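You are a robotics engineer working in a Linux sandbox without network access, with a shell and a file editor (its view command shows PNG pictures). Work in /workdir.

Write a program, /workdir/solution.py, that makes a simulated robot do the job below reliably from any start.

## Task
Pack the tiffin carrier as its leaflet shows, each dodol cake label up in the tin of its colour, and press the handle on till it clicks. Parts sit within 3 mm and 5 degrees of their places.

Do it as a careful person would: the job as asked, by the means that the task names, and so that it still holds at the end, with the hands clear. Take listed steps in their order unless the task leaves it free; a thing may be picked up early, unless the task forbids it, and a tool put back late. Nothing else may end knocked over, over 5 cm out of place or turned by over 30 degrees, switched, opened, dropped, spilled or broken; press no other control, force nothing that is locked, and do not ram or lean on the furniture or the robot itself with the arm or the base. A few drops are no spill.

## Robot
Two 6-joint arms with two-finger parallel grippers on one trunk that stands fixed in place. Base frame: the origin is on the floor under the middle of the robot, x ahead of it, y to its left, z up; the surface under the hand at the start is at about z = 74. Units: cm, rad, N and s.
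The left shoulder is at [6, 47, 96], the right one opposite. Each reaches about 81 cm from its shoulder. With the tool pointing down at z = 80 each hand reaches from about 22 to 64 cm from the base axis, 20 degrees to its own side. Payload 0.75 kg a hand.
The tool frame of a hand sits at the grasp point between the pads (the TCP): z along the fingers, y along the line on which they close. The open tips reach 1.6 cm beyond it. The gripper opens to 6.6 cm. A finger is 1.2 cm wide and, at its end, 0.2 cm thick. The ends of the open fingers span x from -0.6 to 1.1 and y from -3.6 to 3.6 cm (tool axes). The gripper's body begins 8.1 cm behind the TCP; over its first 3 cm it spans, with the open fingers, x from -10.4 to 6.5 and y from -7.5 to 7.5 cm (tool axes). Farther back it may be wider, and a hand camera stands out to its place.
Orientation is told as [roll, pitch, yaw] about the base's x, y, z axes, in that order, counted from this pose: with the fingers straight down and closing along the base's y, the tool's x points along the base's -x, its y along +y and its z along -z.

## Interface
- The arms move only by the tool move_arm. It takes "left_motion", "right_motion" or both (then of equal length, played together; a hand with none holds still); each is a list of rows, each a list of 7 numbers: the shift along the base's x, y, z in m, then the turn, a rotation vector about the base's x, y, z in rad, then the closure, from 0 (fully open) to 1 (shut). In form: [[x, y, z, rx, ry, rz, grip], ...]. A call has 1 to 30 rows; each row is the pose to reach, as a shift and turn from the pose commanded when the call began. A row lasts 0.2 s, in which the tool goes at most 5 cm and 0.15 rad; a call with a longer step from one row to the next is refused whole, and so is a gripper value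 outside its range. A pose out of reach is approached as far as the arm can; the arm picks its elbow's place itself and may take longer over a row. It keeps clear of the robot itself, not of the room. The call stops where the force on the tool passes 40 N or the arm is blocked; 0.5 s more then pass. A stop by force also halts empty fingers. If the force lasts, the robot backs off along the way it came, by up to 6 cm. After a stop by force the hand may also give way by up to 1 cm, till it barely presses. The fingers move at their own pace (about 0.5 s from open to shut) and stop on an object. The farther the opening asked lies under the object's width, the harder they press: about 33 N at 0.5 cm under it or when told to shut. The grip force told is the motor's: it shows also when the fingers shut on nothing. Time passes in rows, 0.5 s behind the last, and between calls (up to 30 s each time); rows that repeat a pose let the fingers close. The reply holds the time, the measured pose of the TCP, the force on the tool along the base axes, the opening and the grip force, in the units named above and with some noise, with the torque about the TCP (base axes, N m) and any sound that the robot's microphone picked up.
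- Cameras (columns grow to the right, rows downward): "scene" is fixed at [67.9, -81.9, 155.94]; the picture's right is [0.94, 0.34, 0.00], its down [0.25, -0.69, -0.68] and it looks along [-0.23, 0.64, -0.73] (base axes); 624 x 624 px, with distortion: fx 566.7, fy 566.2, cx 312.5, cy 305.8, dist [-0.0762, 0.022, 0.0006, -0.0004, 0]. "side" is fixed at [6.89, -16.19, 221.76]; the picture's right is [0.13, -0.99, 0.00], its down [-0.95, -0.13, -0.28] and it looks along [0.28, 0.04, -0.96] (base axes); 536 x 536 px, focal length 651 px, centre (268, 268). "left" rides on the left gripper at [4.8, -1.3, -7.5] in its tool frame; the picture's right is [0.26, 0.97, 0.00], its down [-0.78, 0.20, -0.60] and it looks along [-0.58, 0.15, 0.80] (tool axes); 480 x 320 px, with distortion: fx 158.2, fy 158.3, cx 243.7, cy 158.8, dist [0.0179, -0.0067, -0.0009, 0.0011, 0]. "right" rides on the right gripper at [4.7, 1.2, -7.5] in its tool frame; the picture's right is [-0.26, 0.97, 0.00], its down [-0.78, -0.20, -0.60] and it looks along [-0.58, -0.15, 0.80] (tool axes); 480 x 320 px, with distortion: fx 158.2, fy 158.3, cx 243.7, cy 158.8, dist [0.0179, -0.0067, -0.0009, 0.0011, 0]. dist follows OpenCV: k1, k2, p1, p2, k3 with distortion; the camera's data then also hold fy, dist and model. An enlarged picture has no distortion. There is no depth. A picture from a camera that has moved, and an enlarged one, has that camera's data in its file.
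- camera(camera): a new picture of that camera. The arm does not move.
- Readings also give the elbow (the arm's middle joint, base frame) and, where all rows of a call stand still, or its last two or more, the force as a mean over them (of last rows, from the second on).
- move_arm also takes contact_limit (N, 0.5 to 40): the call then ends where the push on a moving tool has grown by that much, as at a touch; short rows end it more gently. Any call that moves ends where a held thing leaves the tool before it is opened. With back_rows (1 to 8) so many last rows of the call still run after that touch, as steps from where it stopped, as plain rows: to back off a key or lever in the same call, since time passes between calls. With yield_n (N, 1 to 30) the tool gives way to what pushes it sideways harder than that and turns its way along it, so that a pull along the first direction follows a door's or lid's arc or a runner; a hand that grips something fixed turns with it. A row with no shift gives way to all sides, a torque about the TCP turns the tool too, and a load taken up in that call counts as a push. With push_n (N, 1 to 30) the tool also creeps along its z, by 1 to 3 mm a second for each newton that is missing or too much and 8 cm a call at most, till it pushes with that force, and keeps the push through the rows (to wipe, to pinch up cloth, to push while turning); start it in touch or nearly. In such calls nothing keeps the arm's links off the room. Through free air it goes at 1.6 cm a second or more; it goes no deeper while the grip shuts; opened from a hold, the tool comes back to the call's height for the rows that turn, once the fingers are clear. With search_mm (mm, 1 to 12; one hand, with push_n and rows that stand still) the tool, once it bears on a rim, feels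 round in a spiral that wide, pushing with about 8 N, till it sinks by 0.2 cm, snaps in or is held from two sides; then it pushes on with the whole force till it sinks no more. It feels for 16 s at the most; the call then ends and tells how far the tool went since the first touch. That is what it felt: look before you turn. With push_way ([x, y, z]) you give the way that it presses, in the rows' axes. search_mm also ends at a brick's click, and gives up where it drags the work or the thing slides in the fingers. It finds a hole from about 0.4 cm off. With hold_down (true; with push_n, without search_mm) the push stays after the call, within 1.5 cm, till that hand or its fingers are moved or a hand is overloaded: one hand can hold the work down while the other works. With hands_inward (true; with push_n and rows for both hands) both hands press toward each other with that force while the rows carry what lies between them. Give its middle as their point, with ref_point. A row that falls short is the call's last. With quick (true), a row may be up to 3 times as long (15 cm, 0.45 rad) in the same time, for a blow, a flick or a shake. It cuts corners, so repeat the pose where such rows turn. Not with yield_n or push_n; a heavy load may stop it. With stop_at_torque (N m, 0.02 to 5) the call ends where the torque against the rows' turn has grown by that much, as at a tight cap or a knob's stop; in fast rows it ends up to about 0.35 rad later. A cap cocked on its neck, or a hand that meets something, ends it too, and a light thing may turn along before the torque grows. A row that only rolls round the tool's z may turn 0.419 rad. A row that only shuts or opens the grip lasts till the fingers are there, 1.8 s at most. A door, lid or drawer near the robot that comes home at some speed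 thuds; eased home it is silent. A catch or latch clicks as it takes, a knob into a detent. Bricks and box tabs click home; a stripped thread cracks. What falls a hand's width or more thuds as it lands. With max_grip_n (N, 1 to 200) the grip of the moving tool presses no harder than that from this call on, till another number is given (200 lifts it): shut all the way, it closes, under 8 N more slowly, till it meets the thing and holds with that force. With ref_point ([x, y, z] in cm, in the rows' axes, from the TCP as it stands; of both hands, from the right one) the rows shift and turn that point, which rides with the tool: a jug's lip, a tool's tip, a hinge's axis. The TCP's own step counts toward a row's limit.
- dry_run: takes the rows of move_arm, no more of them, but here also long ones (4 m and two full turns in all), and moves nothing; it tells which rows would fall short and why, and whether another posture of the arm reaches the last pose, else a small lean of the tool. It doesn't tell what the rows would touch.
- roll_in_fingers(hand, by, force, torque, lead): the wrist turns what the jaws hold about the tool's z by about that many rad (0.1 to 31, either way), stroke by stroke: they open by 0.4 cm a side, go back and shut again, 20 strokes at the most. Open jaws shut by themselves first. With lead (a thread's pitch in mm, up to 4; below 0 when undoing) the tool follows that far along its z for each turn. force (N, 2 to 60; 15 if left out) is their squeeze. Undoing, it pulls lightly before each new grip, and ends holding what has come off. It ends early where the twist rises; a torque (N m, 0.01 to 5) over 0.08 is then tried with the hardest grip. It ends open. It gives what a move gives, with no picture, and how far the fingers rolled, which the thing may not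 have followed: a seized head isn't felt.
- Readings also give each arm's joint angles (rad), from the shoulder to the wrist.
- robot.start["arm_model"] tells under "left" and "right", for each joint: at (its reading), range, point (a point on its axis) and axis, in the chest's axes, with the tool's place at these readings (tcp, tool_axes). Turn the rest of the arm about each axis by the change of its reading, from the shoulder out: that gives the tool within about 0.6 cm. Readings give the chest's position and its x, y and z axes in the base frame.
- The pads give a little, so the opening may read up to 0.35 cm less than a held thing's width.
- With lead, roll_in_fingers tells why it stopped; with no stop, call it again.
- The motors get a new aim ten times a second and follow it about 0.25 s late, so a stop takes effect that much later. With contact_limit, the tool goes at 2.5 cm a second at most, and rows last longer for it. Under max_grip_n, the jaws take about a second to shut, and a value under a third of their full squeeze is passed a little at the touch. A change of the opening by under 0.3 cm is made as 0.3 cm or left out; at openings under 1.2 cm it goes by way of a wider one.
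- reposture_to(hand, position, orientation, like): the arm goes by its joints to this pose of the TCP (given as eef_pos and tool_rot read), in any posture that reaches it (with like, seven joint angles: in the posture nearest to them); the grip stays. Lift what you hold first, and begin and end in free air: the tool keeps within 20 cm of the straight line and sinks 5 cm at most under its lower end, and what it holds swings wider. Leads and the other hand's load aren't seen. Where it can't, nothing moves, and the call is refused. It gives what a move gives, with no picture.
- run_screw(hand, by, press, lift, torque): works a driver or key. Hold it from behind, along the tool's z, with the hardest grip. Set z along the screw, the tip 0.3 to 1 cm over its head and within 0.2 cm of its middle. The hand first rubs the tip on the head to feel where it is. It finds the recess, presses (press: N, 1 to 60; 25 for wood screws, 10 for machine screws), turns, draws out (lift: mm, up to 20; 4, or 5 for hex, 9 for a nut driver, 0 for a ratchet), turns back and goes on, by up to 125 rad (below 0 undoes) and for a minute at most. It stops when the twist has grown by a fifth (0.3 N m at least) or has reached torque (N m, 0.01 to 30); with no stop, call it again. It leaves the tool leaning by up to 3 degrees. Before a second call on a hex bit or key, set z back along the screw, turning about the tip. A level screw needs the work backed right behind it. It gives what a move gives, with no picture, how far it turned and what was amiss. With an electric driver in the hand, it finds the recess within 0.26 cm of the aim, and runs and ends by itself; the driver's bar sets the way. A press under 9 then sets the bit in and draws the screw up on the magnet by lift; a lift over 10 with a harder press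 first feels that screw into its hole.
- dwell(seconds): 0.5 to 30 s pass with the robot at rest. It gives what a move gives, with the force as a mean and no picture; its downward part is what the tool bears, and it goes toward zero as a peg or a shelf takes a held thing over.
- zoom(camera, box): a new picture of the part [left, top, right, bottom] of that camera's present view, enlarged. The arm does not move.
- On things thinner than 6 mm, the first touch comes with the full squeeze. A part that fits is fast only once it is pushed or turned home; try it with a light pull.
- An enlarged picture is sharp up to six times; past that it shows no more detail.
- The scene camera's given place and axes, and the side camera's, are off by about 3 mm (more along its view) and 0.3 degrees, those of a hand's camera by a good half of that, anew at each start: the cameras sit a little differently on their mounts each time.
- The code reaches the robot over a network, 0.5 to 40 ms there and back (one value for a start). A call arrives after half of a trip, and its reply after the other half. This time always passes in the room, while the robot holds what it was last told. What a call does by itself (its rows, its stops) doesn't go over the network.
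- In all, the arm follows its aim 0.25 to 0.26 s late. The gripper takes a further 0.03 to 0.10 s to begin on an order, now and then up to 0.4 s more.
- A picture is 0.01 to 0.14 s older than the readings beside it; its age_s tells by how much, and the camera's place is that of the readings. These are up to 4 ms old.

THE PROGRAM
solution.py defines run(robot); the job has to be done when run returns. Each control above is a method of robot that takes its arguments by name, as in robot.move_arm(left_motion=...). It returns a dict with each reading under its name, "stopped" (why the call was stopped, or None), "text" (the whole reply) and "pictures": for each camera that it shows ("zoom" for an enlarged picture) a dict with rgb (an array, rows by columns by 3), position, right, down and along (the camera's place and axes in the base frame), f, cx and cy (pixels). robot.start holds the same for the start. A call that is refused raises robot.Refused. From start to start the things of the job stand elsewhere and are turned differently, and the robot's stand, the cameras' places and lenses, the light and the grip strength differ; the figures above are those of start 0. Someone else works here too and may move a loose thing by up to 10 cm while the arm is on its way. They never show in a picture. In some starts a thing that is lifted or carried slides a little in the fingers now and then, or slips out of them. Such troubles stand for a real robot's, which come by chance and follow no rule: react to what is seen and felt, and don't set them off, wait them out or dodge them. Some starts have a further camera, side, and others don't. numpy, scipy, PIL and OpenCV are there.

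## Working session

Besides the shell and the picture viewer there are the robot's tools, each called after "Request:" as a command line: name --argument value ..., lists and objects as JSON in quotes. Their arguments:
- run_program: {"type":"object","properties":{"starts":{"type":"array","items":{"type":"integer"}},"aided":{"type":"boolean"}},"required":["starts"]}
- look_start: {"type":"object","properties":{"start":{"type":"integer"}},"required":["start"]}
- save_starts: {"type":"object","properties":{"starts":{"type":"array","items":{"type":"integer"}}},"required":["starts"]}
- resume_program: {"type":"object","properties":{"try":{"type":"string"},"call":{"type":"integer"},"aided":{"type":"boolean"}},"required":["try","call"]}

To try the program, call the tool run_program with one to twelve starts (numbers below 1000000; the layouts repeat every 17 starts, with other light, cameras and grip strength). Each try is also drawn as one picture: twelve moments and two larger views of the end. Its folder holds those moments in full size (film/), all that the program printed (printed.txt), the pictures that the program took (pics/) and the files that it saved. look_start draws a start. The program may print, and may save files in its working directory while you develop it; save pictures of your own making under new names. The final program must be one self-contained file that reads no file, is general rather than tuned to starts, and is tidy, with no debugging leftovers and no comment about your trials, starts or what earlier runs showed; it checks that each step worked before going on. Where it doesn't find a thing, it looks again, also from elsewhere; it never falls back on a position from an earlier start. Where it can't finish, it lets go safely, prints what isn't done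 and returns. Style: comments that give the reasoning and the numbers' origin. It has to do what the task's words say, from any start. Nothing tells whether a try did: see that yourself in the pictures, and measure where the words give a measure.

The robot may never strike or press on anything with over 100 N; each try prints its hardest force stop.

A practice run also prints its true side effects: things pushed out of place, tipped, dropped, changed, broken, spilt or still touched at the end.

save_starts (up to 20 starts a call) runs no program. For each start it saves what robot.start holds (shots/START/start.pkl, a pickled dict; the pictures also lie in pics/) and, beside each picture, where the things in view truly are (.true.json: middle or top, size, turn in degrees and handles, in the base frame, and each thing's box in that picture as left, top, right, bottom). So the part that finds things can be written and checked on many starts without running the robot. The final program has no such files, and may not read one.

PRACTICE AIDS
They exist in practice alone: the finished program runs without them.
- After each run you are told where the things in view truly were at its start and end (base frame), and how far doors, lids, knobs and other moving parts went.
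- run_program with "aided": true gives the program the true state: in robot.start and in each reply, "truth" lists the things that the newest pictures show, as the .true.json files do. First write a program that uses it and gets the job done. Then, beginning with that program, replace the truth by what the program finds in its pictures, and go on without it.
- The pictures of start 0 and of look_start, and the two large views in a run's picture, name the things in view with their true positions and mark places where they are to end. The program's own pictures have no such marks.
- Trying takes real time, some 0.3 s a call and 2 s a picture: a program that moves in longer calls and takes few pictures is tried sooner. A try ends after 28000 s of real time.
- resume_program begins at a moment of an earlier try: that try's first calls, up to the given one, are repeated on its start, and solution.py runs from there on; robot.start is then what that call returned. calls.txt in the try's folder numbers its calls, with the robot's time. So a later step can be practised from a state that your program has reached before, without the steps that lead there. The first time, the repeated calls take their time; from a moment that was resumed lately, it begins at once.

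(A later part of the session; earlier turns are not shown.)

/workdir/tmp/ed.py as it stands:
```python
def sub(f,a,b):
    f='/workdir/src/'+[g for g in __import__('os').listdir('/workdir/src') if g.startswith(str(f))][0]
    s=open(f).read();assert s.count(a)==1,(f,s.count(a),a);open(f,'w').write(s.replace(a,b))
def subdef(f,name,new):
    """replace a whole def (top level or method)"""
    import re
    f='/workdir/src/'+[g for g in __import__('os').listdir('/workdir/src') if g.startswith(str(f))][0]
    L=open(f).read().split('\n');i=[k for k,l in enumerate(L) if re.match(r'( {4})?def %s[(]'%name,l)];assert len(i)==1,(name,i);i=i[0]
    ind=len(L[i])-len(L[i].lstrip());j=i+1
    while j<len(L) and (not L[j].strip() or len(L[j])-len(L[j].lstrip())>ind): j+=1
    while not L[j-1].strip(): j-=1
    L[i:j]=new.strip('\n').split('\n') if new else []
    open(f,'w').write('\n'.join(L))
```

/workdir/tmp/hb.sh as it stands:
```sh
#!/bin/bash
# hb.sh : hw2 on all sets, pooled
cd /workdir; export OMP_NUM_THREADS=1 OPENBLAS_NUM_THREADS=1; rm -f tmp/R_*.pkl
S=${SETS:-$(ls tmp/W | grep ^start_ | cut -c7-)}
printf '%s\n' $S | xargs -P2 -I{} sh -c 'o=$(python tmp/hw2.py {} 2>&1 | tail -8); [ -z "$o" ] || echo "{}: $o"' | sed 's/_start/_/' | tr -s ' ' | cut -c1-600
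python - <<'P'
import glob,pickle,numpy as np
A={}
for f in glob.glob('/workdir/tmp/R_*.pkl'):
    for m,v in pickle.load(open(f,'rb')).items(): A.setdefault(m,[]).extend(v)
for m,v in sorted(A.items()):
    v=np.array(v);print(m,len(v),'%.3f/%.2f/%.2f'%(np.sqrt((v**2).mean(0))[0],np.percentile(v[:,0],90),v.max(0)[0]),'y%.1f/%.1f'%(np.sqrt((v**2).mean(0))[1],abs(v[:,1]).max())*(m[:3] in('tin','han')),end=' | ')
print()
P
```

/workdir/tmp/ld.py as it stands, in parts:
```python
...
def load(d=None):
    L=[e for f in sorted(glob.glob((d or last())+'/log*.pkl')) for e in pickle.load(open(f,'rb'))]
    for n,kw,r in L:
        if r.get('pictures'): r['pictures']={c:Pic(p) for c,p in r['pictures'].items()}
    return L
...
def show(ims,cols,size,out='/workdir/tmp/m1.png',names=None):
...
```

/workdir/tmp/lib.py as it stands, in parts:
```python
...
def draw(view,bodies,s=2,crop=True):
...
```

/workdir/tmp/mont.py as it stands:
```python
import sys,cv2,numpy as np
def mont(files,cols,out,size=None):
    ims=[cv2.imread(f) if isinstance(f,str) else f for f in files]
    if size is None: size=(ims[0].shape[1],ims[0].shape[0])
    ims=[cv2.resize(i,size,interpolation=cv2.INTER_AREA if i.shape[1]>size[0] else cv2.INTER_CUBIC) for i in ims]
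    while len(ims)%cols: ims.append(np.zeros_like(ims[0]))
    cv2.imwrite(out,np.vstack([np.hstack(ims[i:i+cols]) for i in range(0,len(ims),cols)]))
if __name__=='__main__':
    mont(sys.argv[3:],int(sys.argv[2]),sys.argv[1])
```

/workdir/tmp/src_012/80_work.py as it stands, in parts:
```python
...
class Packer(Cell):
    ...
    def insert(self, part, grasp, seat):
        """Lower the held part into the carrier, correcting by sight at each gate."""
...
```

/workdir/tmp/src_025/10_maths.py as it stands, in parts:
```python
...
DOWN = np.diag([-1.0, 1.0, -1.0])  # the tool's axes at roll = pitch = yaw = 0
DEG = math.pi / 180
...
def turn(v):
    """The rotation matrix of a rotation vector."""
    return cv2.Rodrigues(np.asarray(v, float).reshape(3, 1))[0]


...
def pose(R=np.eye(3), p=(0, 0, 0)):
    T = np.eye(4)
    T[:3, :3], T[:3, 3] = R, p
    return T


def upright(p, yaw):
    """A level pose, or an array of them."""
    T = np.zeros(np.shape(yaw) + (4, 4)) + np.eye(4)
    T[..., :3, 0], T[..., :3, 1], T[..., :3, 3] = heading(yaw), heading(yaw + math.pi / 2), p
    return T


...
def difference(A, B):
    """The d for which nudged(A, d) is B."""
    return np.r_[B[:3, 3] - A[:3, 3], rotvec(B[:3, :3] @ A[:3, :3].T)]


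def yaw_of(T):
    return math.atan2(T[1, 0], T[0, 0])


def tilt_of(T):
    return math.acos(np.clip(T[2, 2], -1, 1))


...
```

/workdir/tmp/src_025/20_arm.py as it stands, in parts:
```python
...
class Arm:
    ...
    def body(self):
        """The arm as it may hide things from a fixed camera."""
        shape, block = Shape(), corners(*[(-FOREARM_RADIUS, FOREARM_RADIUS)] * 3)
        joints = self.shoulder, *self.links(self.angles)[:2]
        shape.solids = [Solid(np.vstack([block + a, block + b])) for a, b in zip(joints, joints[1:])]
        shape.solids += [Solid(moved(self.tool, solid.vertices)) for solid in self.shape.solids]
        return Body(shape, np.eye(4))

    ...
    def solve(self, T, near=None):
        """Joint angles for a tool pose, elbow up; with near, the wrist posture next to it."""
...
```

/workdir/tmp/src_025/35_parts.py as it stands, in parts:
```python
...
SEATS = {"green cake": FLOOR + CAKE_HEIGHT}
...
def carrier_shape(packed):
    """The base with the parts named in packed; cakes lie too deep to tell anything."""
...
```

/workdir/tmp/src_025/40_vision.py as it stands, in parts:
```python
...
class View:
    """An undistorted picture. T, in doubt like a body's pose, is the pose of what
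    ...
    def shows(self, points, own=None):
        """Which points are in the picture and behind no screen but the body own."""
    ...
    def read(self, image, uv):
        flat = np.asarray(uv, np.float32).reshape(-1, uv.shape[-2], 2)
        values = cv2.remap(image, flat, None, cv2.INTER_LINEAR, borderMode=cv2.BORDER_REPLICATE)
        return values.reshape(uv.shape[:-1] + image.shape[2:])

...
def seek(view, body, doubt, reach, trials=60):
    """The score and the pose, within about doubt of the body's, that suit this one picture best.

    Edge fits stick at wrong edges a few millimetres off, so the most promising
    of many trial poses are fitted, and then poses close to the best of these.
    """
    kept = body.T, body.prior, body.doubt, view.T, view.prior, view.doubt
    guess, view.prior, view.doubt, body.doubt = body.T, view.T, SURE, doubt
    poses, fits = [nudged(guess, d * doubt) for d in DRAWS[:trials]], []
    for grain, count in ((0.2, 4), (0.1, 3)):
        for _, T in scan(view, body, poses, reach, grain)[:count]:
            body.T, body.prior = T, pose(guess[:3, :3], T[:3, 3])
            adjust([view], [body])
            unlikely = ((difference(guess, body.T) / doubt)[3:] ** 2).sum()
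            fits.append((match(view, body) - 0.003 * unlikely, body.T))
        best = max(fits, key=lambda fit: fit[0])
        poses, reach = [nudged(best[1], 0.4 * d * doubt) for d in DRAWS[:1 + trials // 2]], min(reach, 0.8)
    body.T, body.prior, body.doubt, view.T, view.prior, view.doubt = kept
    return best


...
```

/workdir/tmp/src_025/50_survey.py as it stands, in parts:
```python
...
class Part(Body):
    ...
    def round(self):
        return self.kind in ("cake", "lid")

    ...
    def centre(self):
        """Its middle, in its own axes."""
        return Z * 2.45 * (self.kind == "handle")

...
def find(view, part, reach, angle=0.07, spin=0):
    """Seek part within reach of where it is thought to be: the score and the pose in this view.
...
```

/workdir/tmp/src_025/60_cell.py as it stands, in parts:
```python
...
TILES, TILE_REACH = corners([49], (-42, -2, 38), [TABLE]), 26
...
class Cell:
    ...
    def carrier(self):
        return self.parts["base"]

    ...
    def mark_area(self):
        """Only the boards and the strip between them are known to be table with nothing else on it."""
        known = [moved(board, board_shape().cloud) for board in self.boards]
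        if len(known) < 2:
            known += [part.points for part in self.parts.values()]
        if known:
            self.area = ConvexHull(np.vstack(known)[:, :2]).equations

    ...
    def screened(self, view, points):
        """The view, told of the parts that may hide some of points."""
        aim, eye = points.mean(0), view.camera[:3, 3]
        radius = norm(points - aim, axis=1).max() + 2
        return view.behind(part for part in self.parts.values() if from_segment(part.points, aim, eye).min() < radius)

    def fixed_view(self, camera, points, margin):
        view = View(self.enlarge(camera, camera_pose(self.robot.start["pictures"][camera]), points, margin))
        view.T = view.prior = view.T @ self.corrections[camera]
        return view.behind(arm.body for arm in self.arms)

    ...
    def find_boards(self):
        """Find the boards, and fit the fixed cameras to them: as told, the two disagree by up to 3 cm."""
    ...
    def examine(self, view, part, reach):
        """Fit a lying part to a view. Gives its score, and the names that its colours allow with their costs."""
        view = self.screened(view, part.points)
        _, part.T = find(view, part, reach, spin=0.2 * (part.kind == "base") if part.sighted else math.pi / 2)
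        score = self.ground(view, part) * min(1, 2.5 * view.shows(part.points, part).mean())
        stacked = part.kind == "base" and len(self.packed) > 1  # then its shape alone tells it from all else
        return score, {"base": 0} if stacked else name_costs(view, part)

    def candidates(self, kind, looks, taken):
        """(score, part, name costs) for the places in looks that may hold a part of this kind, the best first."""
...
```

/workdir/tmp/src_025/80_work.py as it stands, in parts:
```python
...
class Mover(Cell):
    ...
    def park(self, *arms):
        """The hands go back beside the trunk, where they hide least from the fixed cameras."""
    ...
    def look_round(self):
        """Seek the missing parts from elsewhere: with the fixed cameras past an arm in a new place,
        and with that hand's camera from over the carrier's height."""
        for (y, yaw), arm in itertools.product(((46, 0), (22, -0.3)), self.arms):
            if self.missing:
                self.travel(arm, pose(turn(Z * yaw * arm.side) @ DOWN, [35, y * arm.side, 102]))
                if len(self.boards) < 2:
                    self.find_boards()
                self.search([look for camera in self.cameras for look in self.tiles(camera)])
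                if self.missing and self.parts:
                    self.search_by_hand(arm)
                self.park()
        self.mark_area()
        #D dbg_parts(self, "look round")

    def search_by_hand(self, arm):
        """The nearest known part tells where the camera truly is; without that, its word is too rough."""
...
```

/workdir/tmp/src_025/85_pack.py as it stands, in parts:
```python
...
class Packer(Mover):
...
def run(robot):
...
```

```bash
cd /workdir; ls runs/025_start7002; ls runs/025_start7002/pics | wc -l; ls runs/025_start7002/pics | sed -n '1,6p'; ls runs/025_start7002/pics | grep png | awk -F_ '$1>520 && $1<760' | tr '\n' ' '; cat src/50_survey.py
```

```text
calls.txt
film
film.png
pics
printed.txt
solution.py
1412
000_left.json
000_left.png
000_right.json
000_right.png
000_scene.json
000_scene.png
521_zoom.png 525_zoom.png 527_zoom.png 534_zoom.png 539_zoom.png 540_zoom.png 542_zoom.png 543_zoom.png 545_zoom.png 546_zoom.png 549_zoom.png 550_zoom.png 552_zoom.png 553_zoom.png 555_zoom.png 556_zoom.png 562_zoom.png 563_zoom.png 568_zoom.png 569_zoom.png 570_zoom.png 571_zoom.png 575_zoom.png 577_zoom.png 578_zoom.png 579_zoom.png 580_zoom.png 581_zoom.png 582_zoom.png 585_zoom.png 586_zoom.png 587_zoom.png 588_zoom.png 589_zoom.png 590_zoom.png 591_zoom.png 594_zoom.png 595_zoom.png 596_zoom.png 597_zoom.png 598_zoom.png 599_zoom.png 600_zoom.png 601_zoom.png 602_zoom.png 603_zoom.png 604_zoom.png 605_zoom.png 606_zoom.png 609_zoom.png 610_zoom.png 611_zoom.png 612_zoom.png 613_zoom.png 614_zoom.png 615_zoom.png 618_zoom.png 619_zoom.png 620_zoom.png 621_zoom.png 622_zoom.png 623_zoom.png 624_zoom.png 625_zoom.png 626_zoom.png 627_zoom.png 628_zoom.png 629_zoom.png 630_zoom.png 635_zoom.png 636_zoom.png 641_zoom.png 642_zoom.png 643_zoom.png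 644_zoom.png 645_zoom.png 646_zoom.png 648_zoom.png 649_zoom.png 650_zoom.png 651_zoom.png 652_zoom.png 653_zoom.png 654_zoom.png 657_zoom.png 658_zoom.png 659_zoom.png 660_zoom.png 661_zoom.png 662_zoom.png 663_zoom.png 664_zoom.png 665_zoom.png 666_zoom.png 667_zoom.png 668_zoom.png 669_zoom.png 672_zoom.png 673_zoom.png 674_zoom.png 675_zoom.png 676_zoom.png 677_zoom.png 678_zoom.png 681_zoom.png 682_zoom.png 683_zoom.png 684_zoom.png 685_zoom.png 686_zoom.png 687_zoom.png 688_zoom.png 689_zoom.png 690_zoom.png 691_zoom.png 692_zoom.png 693_zoom.png 699_zoom.png 700_zoom.png 704_zoom.png 705_zoom.png 706_zoom.png 707_zoom.png 708_zoom.png 709_zoom.png 711_zoom.png 712_zoom.png 713_zoom.png 714_zoom.png 715_zoom.png 716_zoom.png 717_zoom.png 720_zoom.png 721_zoom.png 722_zoom.png 723_zoom.png 724_zoom.png 725_zoom.png 726_zoom.png 727_zoom.png 728_zoom.png 729_zoom.png 730_zoom.png 731_zoom.png 732_zoom.png 735_zoom.png 736_zoom.png 737_zoom.png 738_zoom.png 739_zoom.png 740_zoom.png 741_zoom.png 745_zoom.png 746_zoom.png 747_zoom.png 748_zoom.png 749_zoom.png 750_zoom.png 751_zoom.png 752_zoom.png 753_zoom.png 754_zoom.png 755_zoom.png 756_zoom.png 757_zoom.png 
# ----------------------------------------------------------------------------
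# Recognising the parts
# ----------------------------------------------------------------------------

# Hue in degrees and saturation of the four colours, and of the wood that the tins' glossy walls mirror.
COLOURS = {"green": (105, 0.47), "yellow": (43, 0.78), "red": (7, 0.70), "purple": (285, 0.42)}
WOOD = (31, 0.35)
SEEN = 0.4  # parts match their edges by 0.5 to 0.85, a bare table or a wrong place by 0.35 or less


class Part(Body):
    def __init__(self, name, T):
        self.name, self.kind = name, name.split()[-1]
        self.sizes = KINDS[self.kind]
        self.level = False  # known to lie flat
        self.sighted = False  # a hand's camera has told its turn
        self.surveyed = False  # a fixed camera has shown it
        self.lost = False  # its pose is a guess, good only to keep clear of it
        super().__init__(self.sizes.shape, T)

    @property
    def round(self):
        return self.kind in ("cake", "lid")

    @property
    def keyed(self):
        """Whether it is round but for its lugs or straps."""
        return self.kind in ("tin", "base")

    @property
    def points(self):
        return moved(self.T, self.shape.cloud)

    @property
    def centre(self):
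        """Its middle, in its own axes."""
        return Z * 2.45 * (self.kind == "handle")

    @property
    def middle(self):
        return moved(self.T, self.centre)

    @property
    def footprint(self):
        """Points all over what it may rest on, in its own axes."""
        if self.kind == "handle":  # either side of its bar, of the sockets and of the grip
            return np.vstack([corners(np.linspace(-6.2, 6.2, 32), [-1.02, 1.02], [0, 0.38]),
                              corners([-6.2, -5.2, 5.2, 6.2], [-1.02, 1.02], [1.47]),
                              corners(np.linspace(-3.2, 3.2, 17), [-0.93, 0.93], [GRIP_HEIGHT])])
        return np.vstack([circle(self.sizes.foot * k / 6, -self.sizes.rest, 1 + 10 * k) for k in range(7)])

    @property
    def discs(self):
        """Seen from above, discs round these points of it cover it; their radius is its span."""
        reach = {"handle": 4.3, "tin": 1.3, "base": 0.9}.get(self.kind, 0)
        return self.centre + np.outer([-1, -0.33, 0.33, 1] if reach else [0], reach * X)

    def overlaps(self, other):
        """Whether two parts would lie more than 2.5 cm into each other."""
        apart = moved(self.T, self.discs)[:, None] - moved(other.T, other.discs)
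        return norm(apart[..., :2], axis=-1).min() < self.sizes.span + other.sizes.span - 2.5

    def doubts(self, shift, angle):
        """A doubt about this part's pose; a round part's turn about its axis is left alone."""
        return doubts(shift, shift, angle, 1e-5 if self.round else angle)

    def flat(self, p, yaw):
        """Its pose with the middle over p, when it lies as now but on a flat surface at p's height."""
        R = turn(Z * yaw)
        if self.kind == "handle":  # on its side; the grip is thinner than the bar is wide and droops a little
            R = R @ turn(X * math.copysign(92 * DEG, self.T[2, 1]))
        return pose(R, p + Z * self.sizes.rest - (R @ self.centre) * [1, 1, 0])


def lying_ways(kind):
    """The rotations in which a kind of thing may lie; the edge of a board tilts it."""
    if kind == "base":
        return [turn(Z * a * DEG) for a in range(0, 180, 5)]
    if kind == "handle":
        return [turn(Z * a * DEG) @ turn(X * roll * DEG) for a in range(0, 360, 8) for roll in (90, 78, 102)]
    most = math.asin(BOARD[2] / KINDS[kind].foot)
    return [np.eye(3)] + [turn(heading(2 * math.pi * k / count) * tilt)
                          for count, tilt in ((6, most / 2), (12, most)) for k in range(count)]


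def leads(view, middle, reach, kind, shape):
    """(score, pose) of the places within reach of middle that look like shape, a thing of that kind."""
    top = view.from_above(middle + 2 * Z, reach + (20 if kind == "base" else 7))
    poses = [pose(R, middle + Z * (KINDS[kind].rest + BOARD[2] / 2)) for R in lying_ways(kind)]
    return [(score, T) for score, T in scan(top, Body(shape, poses[0]), poses, reach, 0.25, apart=3)
            if score > 0.35 and view.shows(T[None, :3, 3])[0]]


def board_leads(view):
    """(share of it that shows, rough pose) of each board. The table's grain and rim have straight edges
    too, so a board is told by its light orange; it covers some tenth of the grid, the table most of the rest."""
    grid = corners(range(15, 80), range(-65, 65), [TABLE + BOARD[2]])
    red, green, blue = view.read(view.rgb, view.project(grid)).T
    tone, shown = np.minimum(red - blue, green / 2), view.shows(grid)
    light = np.where(shown, tone > np.percentile(tone[shown], [50, 96]).mean(), 0.2).reshape(65, 130)
    patch, yaws = corners(range(-20, 21), range(-20, 21), [0]).reshape(41, 41, 3), np.arange(0, 180, 2) * DEG
    masks = [(BOARD + 0.5 - np.abs(patch @ turn(Z * yaw)))[..., :2].clip(0, 1).prod(-1) for yaw in yaws]
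    shares = np.array([cv2.filter2D(light, -1, mask / mask.sum(), borderType=cv2.BORDER_CONSTANT).ravel()
                       for mask in masks])
    while shares.max() > 0.45:
        k, spot = np.unravel_index(shares.argmax(), shares.shape)
        yield shares[k, spot], upright(grid[spot], yaws[k])
        shares[:, norm(grid - grid[spot], axis=1) < 2 * BOARD[0]] = 0


def colour_costs(colour, blend):
    """For each of the four colours, by how many degrees it suits worse than the best.

    What is seen is a mix of the true colour with blend, so it is the way from blend that counts in
    the plane of hue and saturation; the less, the nearer to blend the colour is.
    """
    def away(hue, saturation):
        return saturation * heading(hue * DEG) - blend[1] * heading(blend[0] * DEG)

    seen = away(*colour[:2])
    angles = {name: abs(wrap(bearing(seen) - bearing(away(*pure)))) / DEG for name, pure in COLOURS.items()}
    return {name: (angle - min(angles.values())) * min(norm(seen) / 0.3, 1) for name, angle in angles.items()}


def name_costs(view, part):
    """The names that the colours allow a part of this kind and pose, each with how ill it suits (degrees of hue)."""
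    def at(points):
        return view.colour(points, part)

    front = heading(bearing(moved(inverse(part.T), view.camera[:3, 3])) + np.linspace(-0.9, 0.9, 21))
    if part.keyed:
        wall = RIM * front - 1.2 * Z
        costs = colour_costs(at(wall) if view.shows(moved(part.T, wall), part).mean() > 0.3 else WOOD, WOOD)
        names = {"base" if colour == "green" else colour + " tin": cost for colour, cost in costs.items()}
        allowed = at(-4.7 * front - 0.8 * Z)[1] < 0.38  # it is white inside
    elif part.kind == "cake":  # where glare pales its top, the side tells
        colour = max(at(circle(2.0, 0)), at(CAKE_RADIUS * front - 0.7 * Z), key=lambda seen: min(seen[1], 0.2))
        names = {colour + " cake": cost for colour, cost in colour_costs(colour, (0, 0)).items()}
        allowed = at(circle(1.1, 0))[1] < min(0.35, colour[1] - 0.1)  # its label is white
    elif part.kind == "lid":
        knob, disc = at(circle(0.5, 1.9)), at(circle(3.8, 0.3))
        names, allowed = {"lid": 0}, knob[2] < 0.8 * disc[2] and disc[1] < 0.3
    else:
        grip = at(np.outer(np.linspace(-3, 3, 13), X) + GRIP_HEIGHT * Z)
        steel = at(corners([-5.9, -5.5, 5.5, 5.9], [math.copysign(0.9, part.T[2, 1])], [0.3, 0.7, 1.1]))
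        names, allowed = {"handle": 0}, abs(wrap(grip[0] - 22, 360)) < 20 and grip[1] > max(steel[1] + 0.1, 0.2)
        #D dbg_handle(part, grip, steel)
    return {name: cost for name, cost in names.items() if allowed and cost < 45}


def best_names(evidence, names):
    """Share names out among things so that they suit best; None for a thing that another name suits nearly as well.

    The evidence on each thing is a list of name costs, one from each view of it.
    """
    def total(order):
        return sum(costs.get(name, 60) for name, views in zip(order, evidence) for costs in views)

    best, *others = sorted(itertools.permutations(names, len(evidence)), key=total)
    return [name if all(order[k] == name or total(order) > total(best) + 12 for order in others) else None
            for k, name in enumerate(best)]


def find(view, part, reach, angle=0.07, spin=0):
    """Seek part within reach of where it is thought to be: the score and the pose in this view.

    With spin, the turn of a tin or the base may be that far off. It is then also sought
    without its lugs or straps, and the likeliest turns are tried on that place.
    """
    fits = [seek(view, part, part.doubts(0.3, angle), reach)]
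    if not (spin and part.keyed):
        return fits[0]
    start, shape, part.shape = part.T, part.shape, part.shape.plain
    _, plain = seek(view, part, doubts(0.3, 0.3, angle, 1e-5), reach)
    part.T, part.shape = plain, shape
    for turned in spins(view, part, spin, 3):
        part.T = spun(plain, turned)
        fits.append(seek(view, part, part.doubts(0.15, 0.03), 0.4, 12))
    # By its mean strength, a turn that hides the lugs would look best. So the edges' strength is
    # summed as far as it exceeds that of chance, and a turn costs up to 4 edge samples.
    merits = []
    for _, part.T in fits:
        merits.append((strengths(view, part) - 0.25).sum() - 4 * min(abs(spin_between(start, part.T)) / 0.3, 1))
    part.T = start
    return fits[np.argmax(merits)]


def rest_on(view, part, height, doubt, tilt):
    """Fit part to a view, given the height of its origin: that tells the distance better than its size."""
    eye = view.camera[:3, 3]
    part.T = shifted(part.T, (part.T[:3, 3] - eye) * (height - part.T[2, 3]) / (part.T[2, 3] - eye[2]))
    part.prior, part.doubt = part.T, part.doubts(2.0, 0.1)
    part.doubt[2:5] = doubt, tilt, tilt
    adjust([view], [part], 0.25, 5)
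    return match(view, part), part.T
```

View /workdir/runs/025_start7002/film.png

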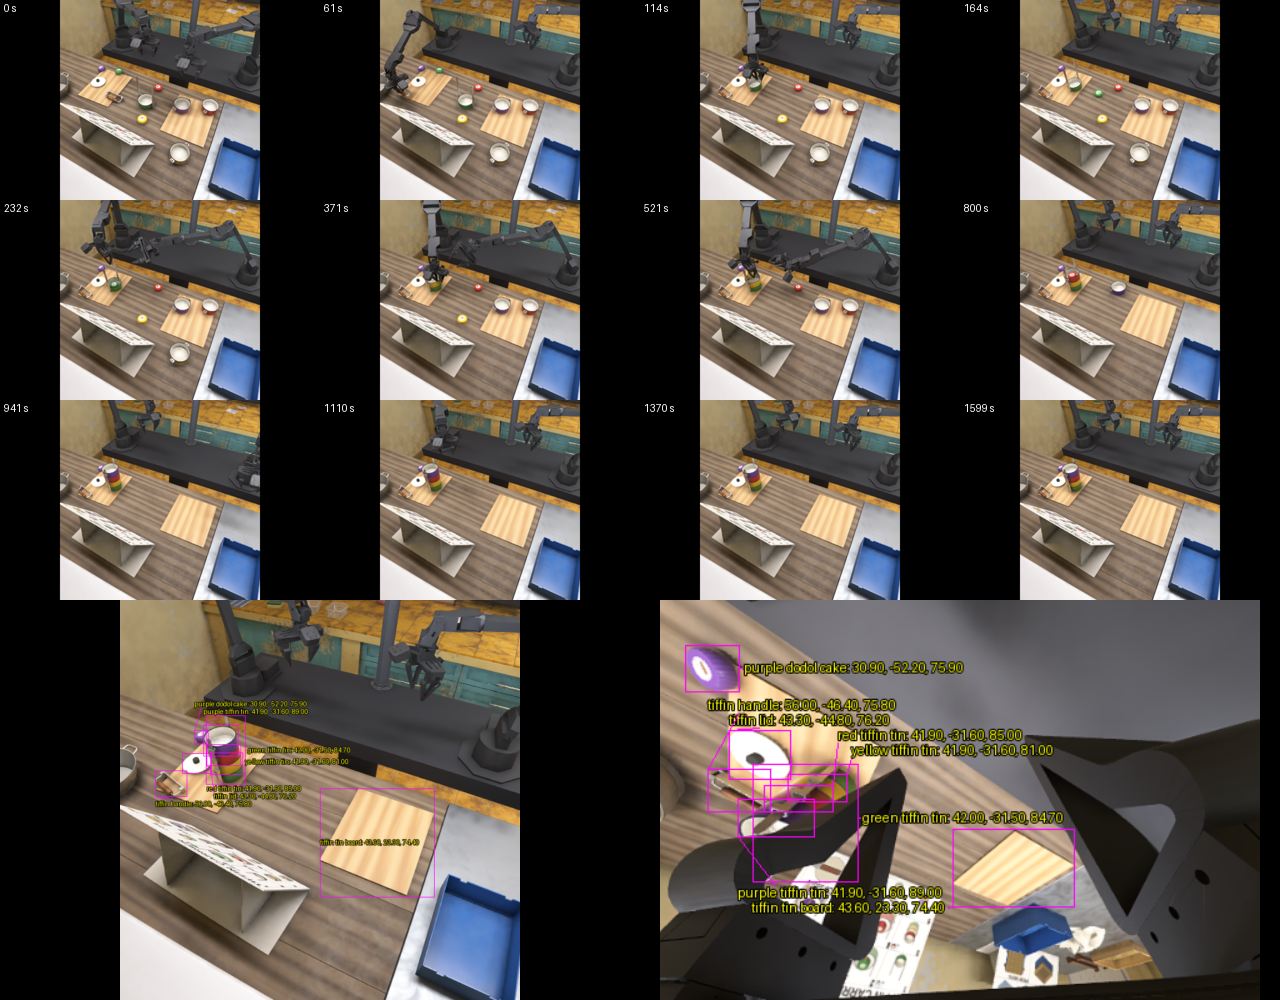

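```bash
cd /workdir; cat > tmp/gp.py <<'E'
# gp.py RUN calls : pictures of an unaided try
import sys,json,glob;sys.path.insert(0,'/workdir/tmp')
from ld import *
ims=[cv2.imread(f'/workdir/runs/{sys.argv[1]}/pics/{int(k):03d}_zoom.png')[...,::-1] for k in sys.argv[2:]]
show(ims,min(4,len(ims)),(240,330),names=sys.argv[2:])
E
python tmp/gp.py 025_start7002 571 575 577 580 588 589 590 591 605 613 622 623; ls runs/025_start7002/pics | grep ^000; cat runs/025_start7002/pics/575_zoom.json | tr -d ' \n' | cut -c1-500; grep -n "def show" -A6 tmp/ld.py | cut -c1-200
```

```text
000_left.json
000_left.png
000_right.json
000_right.png
000_scene.json
000_scene.png
000_side.json
000_side.png
{"position":[29.94,-55.77,93.39],"right":[-0.7196,0.6906,0.0727],"down":[0.6173,0.5882,0.5224],"along":[0.318,0.4207,-0.8496],"f":441.0,"cx":246.4,"cy":334.5,"age_s":0.076}
20:def show(ims,cols,size,out='/workdir/tmp/m1.png',names=None):
21-    res=[]
22-    for k,im in enumerate(ims):
23-        s=min(size[0]/im.shape[1],size[1]/im.shape[0]);a=cv2.resize(im[...,::-1],None,fx=s,fy=s,interpolation=cv2.INTER_CUBIC if s>1 else cv2.INTER_AREA)
24-        b=np.zeros((size[1],size[0],3),np.uint8);b[:a.shape[0],:a.shape[1]]=a[:size[1],:size[0]]
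25-        if names: cv2.putText(b,str(names[k]),(4,14),0,.5,(0,0,0),3);cv2.putText(b,str(names[k]),(4,14),0,.5,(0,255,255),1)
26-        res.append(b)
```

View /workdir/tmp/m1.png

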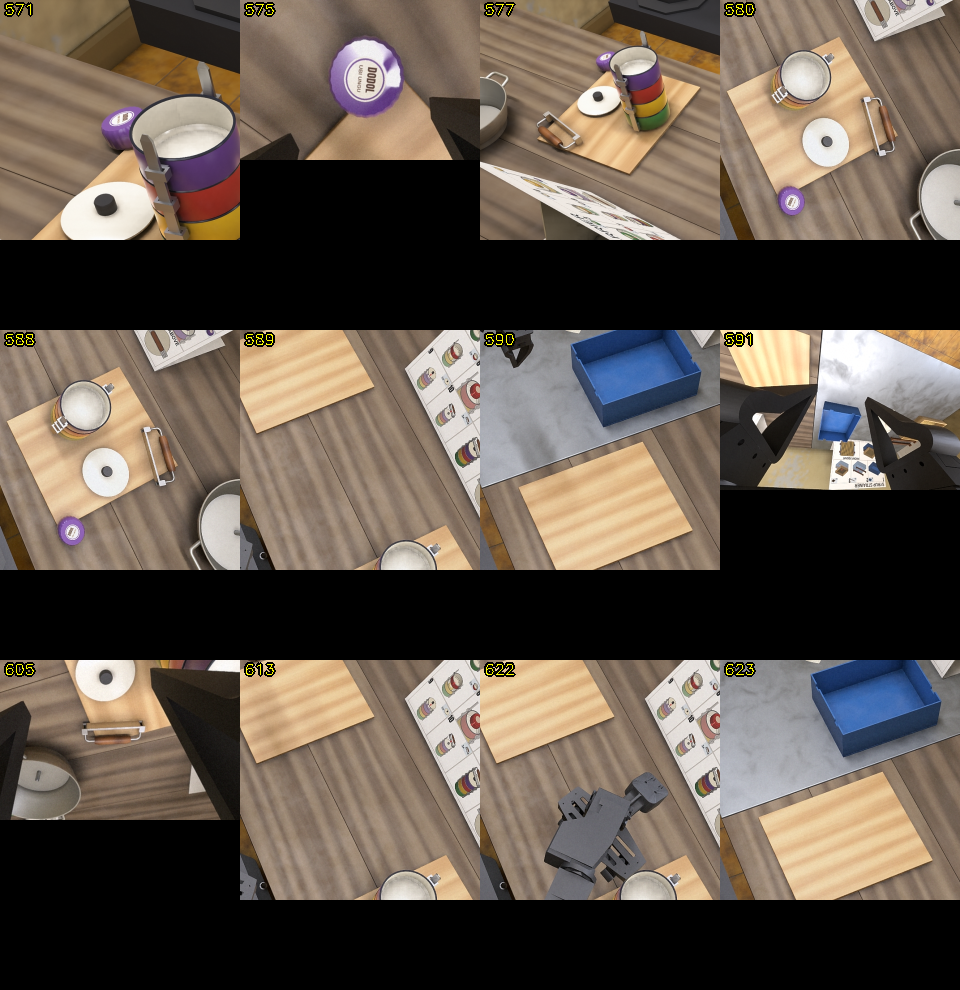

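Request:
save_starts --starts '[7002]'

```text
shots/7002: start.pkl, pics/000_scene.true.json, pics/000_right.true.json, pics/000_left.true.json, pics/000_side.true.json
```

```bash
cd /workdir; sed -n 1,14p runs/025_start7002/calls.txt | tr '\n' ';'; sed -n 565,584p runs/025_start7002/calls.txt | tr '\n' ';'; grep -n "def camera_pose" -A6 src/*.py | cut -c1-150; cat tmp/sv.py | cut -c1-260 | head -40
```

```text
1 3.4 s move_arm;2 6.8 s move_arm;3 6.8 s zoom;4 6.8 s zoom;5 7.2 s zoom;6 7.3 s zoom;7 7.3 s zoom;8 7.3 s zoom;9 7.4 s zoom;10 7.4 s zoom;11 37.4 s zoom;12 43.8 s move_arm;13 44.9 s move_arm;14 46.0 s move_arm;565 968.2 s move_arm;566 971.6 s move_arm;567 971.6 s zoom;568 971.6 s zoom;569 971.7 s zoom;570 971.7 s zoom;571 971.7 s zoom;572 971.8 s zoom;573 974.0 s zoom;574 974.8 s zoom;575 974.8 s zoom;576 974.8 s zoom;577 974.9 s zoom;578 974.9 s zoom;579 974.9 s zoom;580 978.9 s move_arm;581 983.2 s move_arm;582 988.5 s move_arm;583 989.6 s move_arm;584 989.6 s zoom;src/10_maths.py:136:def camera_pose(picture):
src/10_maths.py-137-    axes = np.c_[picture["right"], picture["down"], picture["along"]]
src/10_maths.py-138-    return pose(Rotation.from_matrix(axes).as_matrix(), picture["position"])
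src/10_maths.py-139-
src/10_maths.py-140-
src/10_maths.py-141-def heading(angle):
src/10_maths.py-142-    angle = np.asarray(angle, float)
# sv.py RUN : replays the survey (and look round) of a survey-only try; env MODE=both|scene|side
import os
exec(open('/workdir/tmp/lib.py').read().replace(".replace('#D return','return')",".replace('#D return','return').replace('#D dbg_lead','dbg_lead').replace('#D dbg_handle','dbg_handle')"))
def fmt(d): return '(%.1f %.1f %.1f|%.1f %.1f %.1f)' % (*d[:3], *(d[3:] / DEG))
pass;import time
MODE=os.environ.get('MODE','both')
L=load('/workdir/runs/'+sys.argv[1]);t0=time.time();SC={}
TR={}
for n,kw,r in L:
    for t in r.get('truth',[]): TR.setdefault(t['name'],t)
def ok(p):
    return [n for n in ('base',*SEATS) if n.endswith(p.kind) and norm(versus(p,TR[true_name(n)])[0][:2])<2.5]
LE=[]
def dbg_lead(p,s,costs,view):
    o=ok(p);z=view.camera[2,3];cam='side' if z>190 else 'scene' if z>125 else 'hand'
    LE.append(dict(run=sys.argv[1][-4:],kind=p.kind,true=o and o[0],score=s,costs=costs,cam=cam,T=p.T,err=o and versus(p,TR[true_name(o[0])]),tt=o and TR[true_name(o[0])]['tilt'],shown=view.shows(p.points,p).mean(),h=H.pop() if p.kind=='handle' else 0))
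H=[]
def dbg_handle(p,g,s): H.append((g,s))
class RB:
    start=L[0][2]
    def zoom(s,camera,box):
        k=min([e for e in L if e[0]=='zoom' and e[1]['camera']==camera],key=lambda e:norm(np.subtract(e[1]['box'],box)))
        if norm(np.subtract(k[1]['box'],box))<40 or camera in('left','right'): return k[2]
        W=s.start['pictures'][camera];n=W['rgb'].shape[0];z=n/(box[2]-box[0])
        P=dict(k[2]['pictures']['zoom'],f=W['f']*z,cx=(W['cx']-box[0])*z,cy=(W['cy']-box[1])*z);im=np.zeros((n,n,3),np.uint8)+60
        for e in [e for e in L if e[0]=='zoom' and e[1]['camera']==camera][:3]:
            p=e[2]['pictures']['zoom'];a=P['f']/p['f']
            cv2.warpAffine(cv2.GaussianBlur(p['rgb'],(0,0),.4/a),np.float32([[a,0,P['cx']-a*p['cx']],[0,a,P['cy']-a*p['cy']]]),(n,n),im,borderMode=cv2.BORDER_TRANSPARENT)
        P['rgb']=im;return dict(pictures=dict(zoom=P))
def report(c,w):
    bad=[]
    for m,p in c.parts.items():
        e,t,y=versus(p,TR[true_name(m)])
        if norm(e)>1.3 or abs(t)>3 or abs(y)>10: bad.append('%s %s t%.0f y%.0f'%(m,e.round(1),t,y))
    print(w,len(c.boards),'missing',c.missing,bad,SC,'%ds'%(time.time()-t0));SC.clear()
def parked(c):
    i=[k for k,e in enumerate(L) if e[0]=='zoom'][0]
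    for a in c.arms: a.note(L[i-1][2])
if __name__=='__main__':
    c=Mover(RB());parked(c)
```

```bash
cd /workdir; ls runs/025_start7002/pics | grep png | sed -n 5,16p | tr '\n' ' '; cat > tmp/u1.py <<'E'
exec(open('/workdir/tmp/lib.py').read());import json
def pic(run,k):
    f=f'/workdir/runs/{run}/pics/{k:03d}_zoom';p=json.load(open(f+'.json'));p['rgb']=cv2.imread(f+'.png')[...,::-1].copy();return p
class RB:
    def __init__(s,run): s.run=run;s.start=pickle.load(open(f'/workdir/shots/{run.split("start")[1]}/start.pkl','rb'));s.q=[]
    def zoom(s,camera,box): return dict(pictures=dict(zoom=pic(s.run,s.q.pop(0))))
def fmt(d): return '(%.1f %.1f %.1f|%.1f %.1f %.1f)' % (*d[:3], *(d[3:] / DEG))
def cell(run):
    rb=RB(run);c=Packer(rb)
    for a in c.arms:
        a.read=pose(turn(Z*-0.9*a.side)@DOWN,[11,20*a.side,104]);a.angles=a.solve(a.read)
    ks=sorted(int(f[-12:-9]) for f in glob.glob(f'/workdir/runs/{run}/pics/[0-9][0-9][0-9]_zoom.png'));rb.q=ks[:];c.find_boards();return c,rb
E
cat > tmp/t1.py <<'E'
exec(open('/workdir/tmp/u1.py').read())
c,rb=cell('025_start7002');print([(b[:3,3].round(1),round(yaw_of(b)/DEG)) for b in c.boards])
print([t for t in json.load(open('/workdir/shots/7002/pics/000_side.true.json')) if 'purple dodol' in t['name']])
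c.packed=tuple(list(SEATS)[:6]);c.parts['base']=Part('base',upright(np.array([42,-31.5,79.3]),-170*DEG));c.carrier.shape=carrier_shape(c.packed)
ims=[]
for cam,k in (('scene',571),('scene',577),('side',580),('side',588)):
    rb.q=[k];v=c.fixed_view(cam,TILES,1)
    if k!=571:
        for s,p,costs in c.candidates('cake',[(v,TILES[0],TILE_REACH)],[c.carrier])[:3]: print(k,round(s,2),centre(p).round(1) if 0 else p.T[:3,3].round(1),round(tilt_of(p.T)/DEG),costs)
    p=Part('purple cake',upright(np.array([30.9,-52.2,77.2]),0));s,costs=c.examine(v,p,1.5);print(' ex',k,round(s,2),p.T[:3,3].round(1),p.T[:3,2].round(2),costs,c.screened(v,p.points).shows(p.points,p).mean());ims.append(draw(v,[p],4 if k!=571 else 2))
    if k==571: P=p
v=View(pic('025_start7002',575))
for T in (P.T,p.T):
    q=Part('purple cake',T)
    for ang in (.08,.2):
        s,T2=find(v,q,3.5,ang);print('hand',ang,round(s,2),fmt(difference(T,T2)),T2[:3,2].round(2))
        q2=Part('purple cake',T2);ims.append(draw(v,[q2]))
show(ims,4,(260,260))
E
python tmp/t1.py
```

```text
004_zoom.png 005_zoom.png 006_zoom.png 007_zoom.png 008_zoom.png 009_zoom.png 010_zoom.png 011_zoom.png 012_zoom.png 018_zoom.png 020_zoom.png 028_zoom.png [(array([ 43.9, -38. ,  74.8]), 2), (array([43.9, 23.5, 74.8]), 1)]Traceback (most recent call last):
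  File "/workdir/tmp/t1.py", line 3, in <module>
    print([t for t in json.load(open('/workdir/shots/7002/pics/000_side.true.json')) if 'purple dodol' in t['name']])
                                                                                                          ~^^^^^^^^
TypeError: string indices must be integers, not 'str'
```

View /workdir/tmp/m1.png

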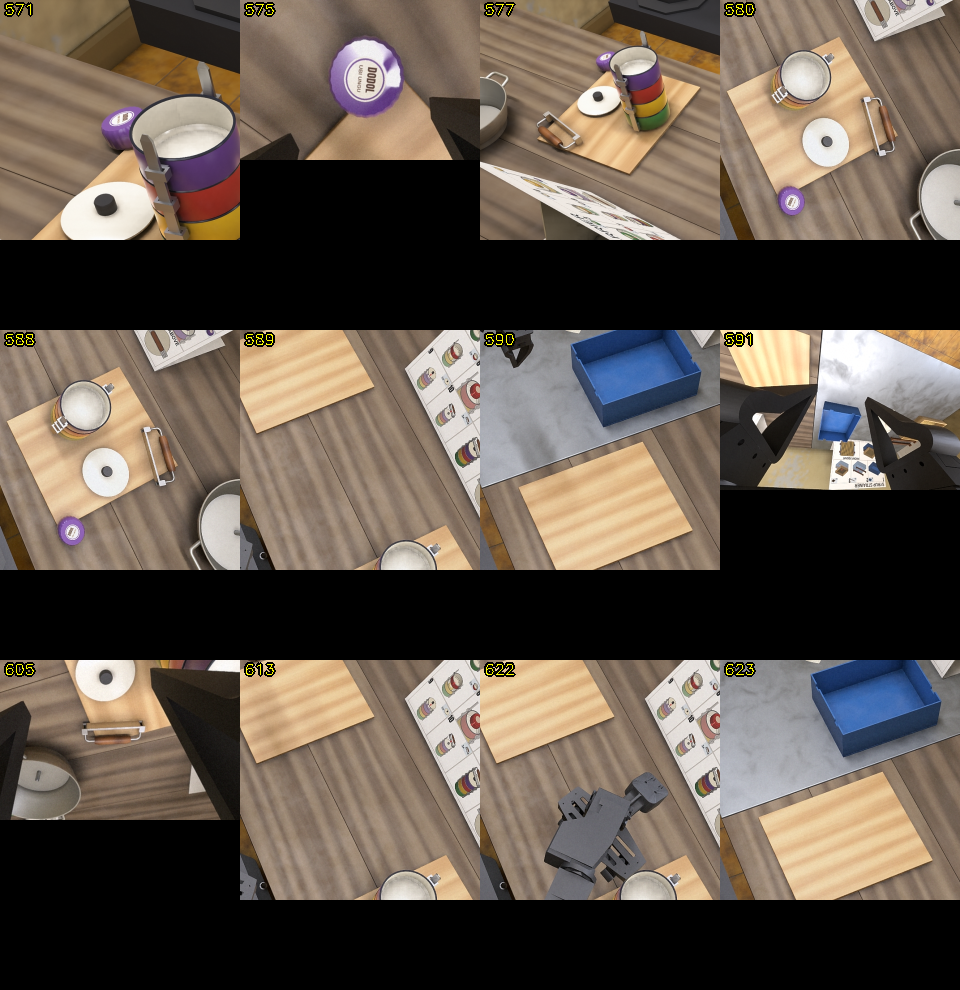

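```bash
cd /workdir; sed -i "3s/.*/print([t for t in json.load(open('\/workdir\/shots\/7002\/pics\/000_side.true.json'))['things'] if 'purple dodol' in t['name']])/" tmp/t1.py; python -c "
import json;print(json.load(open('/workdir/shots/7002/pics/000_side.true.json')).keys())"; python tmp/t1.py
```

```text
dict_keys(['time_s', 'things'])
[(array([ 43.9, -38. ,  74.8]), 2), (array([43.9, 23.5, 74.8]), 1)]
[{'name': 'purple dodol cake', 'centre': [31.1, -51.9, 75.9], 'size': [5.6, 5.6, 2.6], 'yaw': 38.0, 'tilt': 14, 'foot_top_z': [73.7, 78.1], 'box': [333, 455, 360, 484]}]
 ex 571 0.59 [ 31.1 -52.5  77.1] [ 0.   -0.22  0.97] {'purple cake': 0.0} 0.7586206896551724
577 0.47 [ 31.1 -52.5  77.1] 13 {'purple cake': 0.0}
 ex 577 0.47 [ 31.1 -52.5  77.1] [ 0.01 -0.23  0.97] {'purple cake': 0.0} 0.7586206896551724
580 0.49 [ 31.1 -52.6  77.1] 13 {'purple cake': 0.0}
 ex 580 0.49 [ 31.1 -52.6  77.1] [ 0.   -0.22  0.98] {'purple cake': 0.0} 1.0
588 0.48 [ 31.1 -52.6  77.1] 13 {'purple cake': 0.0}
 ex 588 0.48 [ 31.1 -52.6  77.1] [ 0.01 -0.22  0.98] {'purple cake': 0.0} 1.0
hand 0.08 -0.06 (-0.1 -0.3 -0.3|-1.4 2.1 -0.0) [ 0.04 -0.2   0.98]
hand 0.2 0.43 (0.0 0.0 -0.8|-8.0 3.8 -0.0) [ 0.07 -0.09  0.99]
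hand 0.08 0.35 (-0.1 -0.2 -0.3|-1.1 2.0 -0.0) [ 0.04 -0.2   0.98]
hand 0.2 0.42 (-0.1 0.1 -0.4|-12.9 3.7 -0.0) [0.07 0.   1.  ]
```

View /workdir/tmp/m1.png

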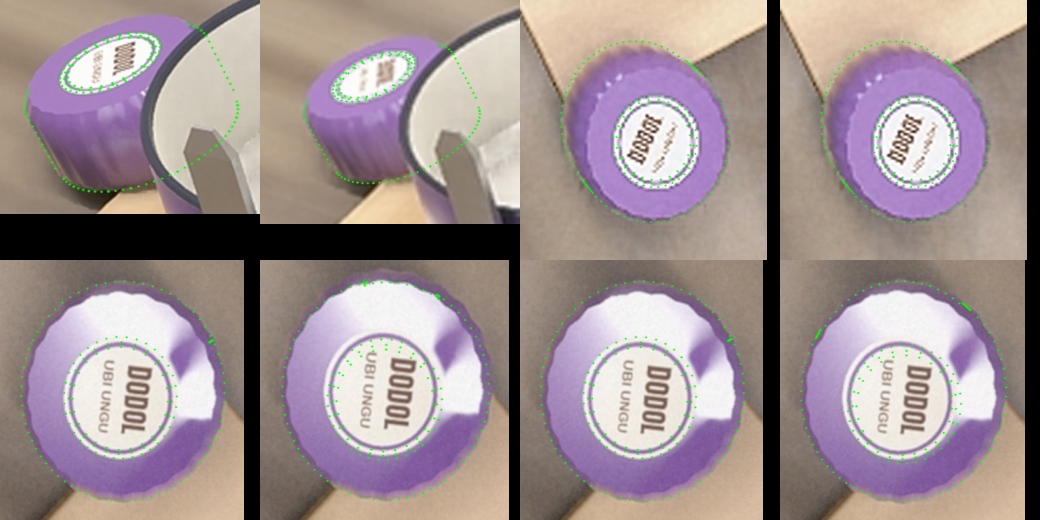

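```bash
cd /workdir; cat > tmp/e1.py <<'E'
from ed import *
sub(40,'''            unlikely = ((difference(guess, body.T) / doubt)[3:] ** 2).sum()
''','''            unlikely = ((difference(guess, body.T) / doubt.clip(0.01))[3:] ** 2).sum()  # locked turns don't count
''')
E
(KIND=cake SETS="$(ls tmp/W | grep ^start_020 | cut -c7- | head -4 | tr '\n' ' ')" Q=1 timeout 280 bash tmp/hb.sh | tail -1) ; cd tmp; python e1.py; cd ..; python tmp/t1.py | grep hand; ls tmp/W | grep ^start_ | tr '\n' ' '
```

```text
cake 119 0.121/0.18/0.32  | cake* 20 0.101/0.15/0.18  | 
hand 0.08 0.64 (-0.1 -0.2 -0.4|0.3 2.1 -0.0) [ 0.04 -0.23  0.97]
hand 0.2 0.64 (-0.1 -0.2 -0.3|-2.2 2.8 -0.0) [ 0.05 -0.19  0.98]
hand 0.08 0.64 (-0.1 -0.2 -0.3|-1.2 2.0 -0.0) [ 0.04 -0.2   0.98]
hand 0.2 0.64 (0.1 0.1 -1.3|-9.1 3.3 -0.1) [ 0.06 -0.06  1.  ]
start_019_start103 start_019_start106 start_019_start107 start_019_start5001 start_019_start5006 start_019_start5010 start_019_start5014 start_019_start5030 start_020_start106 start_020_start5030 start_020_start6001 start_020_start6003 start_020_start6008 start_020_start6010 start_020_start6011 start_020_start6012 start_020_start6014 start_020_start6015 
```

```bash
cd /workdir; cat > tmp/e1.py <<'E'
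from ed import *
sub(80,'''                self.park()
        self.mark_area()
''','''                self.park()
        if self.missing:  # then it may be a close look that was wrong
            self.misses.clear()
        self.mark_area()
''')
E
cd tmp; python e1.py; cd ..; (KIND=cake SETS="$(ls tmp/W | grep ^start_020 | cut -c7- | head -4 | tr '\n' ' ')" Q=1 timeout 500 bash tmp/hb.sh | tail -1); cat tmp/sv.py | sed -n '40,60p' | cut -c1-200; ls runs | grep ^016 | wc -l
```

```text
cake 119 0.118/0.17/0.32  | cake* 20 0.103/0.15/0.21  | 
    c=Mover(RB());parked(c)
    if MODE!='both': c.cameras=[MODE]
    c.survey();report(c,'survey')
    if c.missing and os.environ.get('LOOK'):
        def travel(arm,goal):
            i=[k for k,e in enumerate(L) if e[0]=='zoom' and e[1]['camera']==arm.hand][0]
            for a in c.arms: a.note(L[i-1][2])
        c.travel=travel;c.park=lambda *a:parked(c)
        c.look_round();report(c,'  look')
    pickle.dump(LE,open('/workdir/tmp/LE_%s_%s.pkl'%(MODE,sys.argv[1][-4:]),'wb'))
12
```

```bash
cd /workdir; grep -c "misses.clear" src/80_work.py; grep -c "doubt.clip(0.01)" src/40_vision.py; export OMP_NUM_THREADS=1 OPENBLAS_NUM_THREADS=1; ls runs | grep ^016 | timeout 570 xargs -P2 -I{} sh -c 'echo {} $(python tmp/sv.py {} 2>&1 | tail -2)' | cut -c1-220
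```

```text
1
1
016_start5003 survey 2 missing [] [] {} 40s
016_start5008 survey 2 missing [] [] {} 46s
016_start5012 survey 2 missing [] [] {} 33s
016_start5015 survey 2 missing [] [] {} 34s
016_start5019 survey 2 missing [] [] {} 39s
016_start5020 survey 2 missing [] [] {} 46s
016_start5021 survey 2 missing [] [] {} 33s
016_start5026 survey 2 missing [] [] {} 48s
016_start5029 survey 2 missing [] [] {} 43s
016_start5030 survey 2 missing [] [] {} 33s
016_start5032 survey 2 missing [] [] {} 53s
016_start5033 survey 2 missing [] [] {} 40s
```

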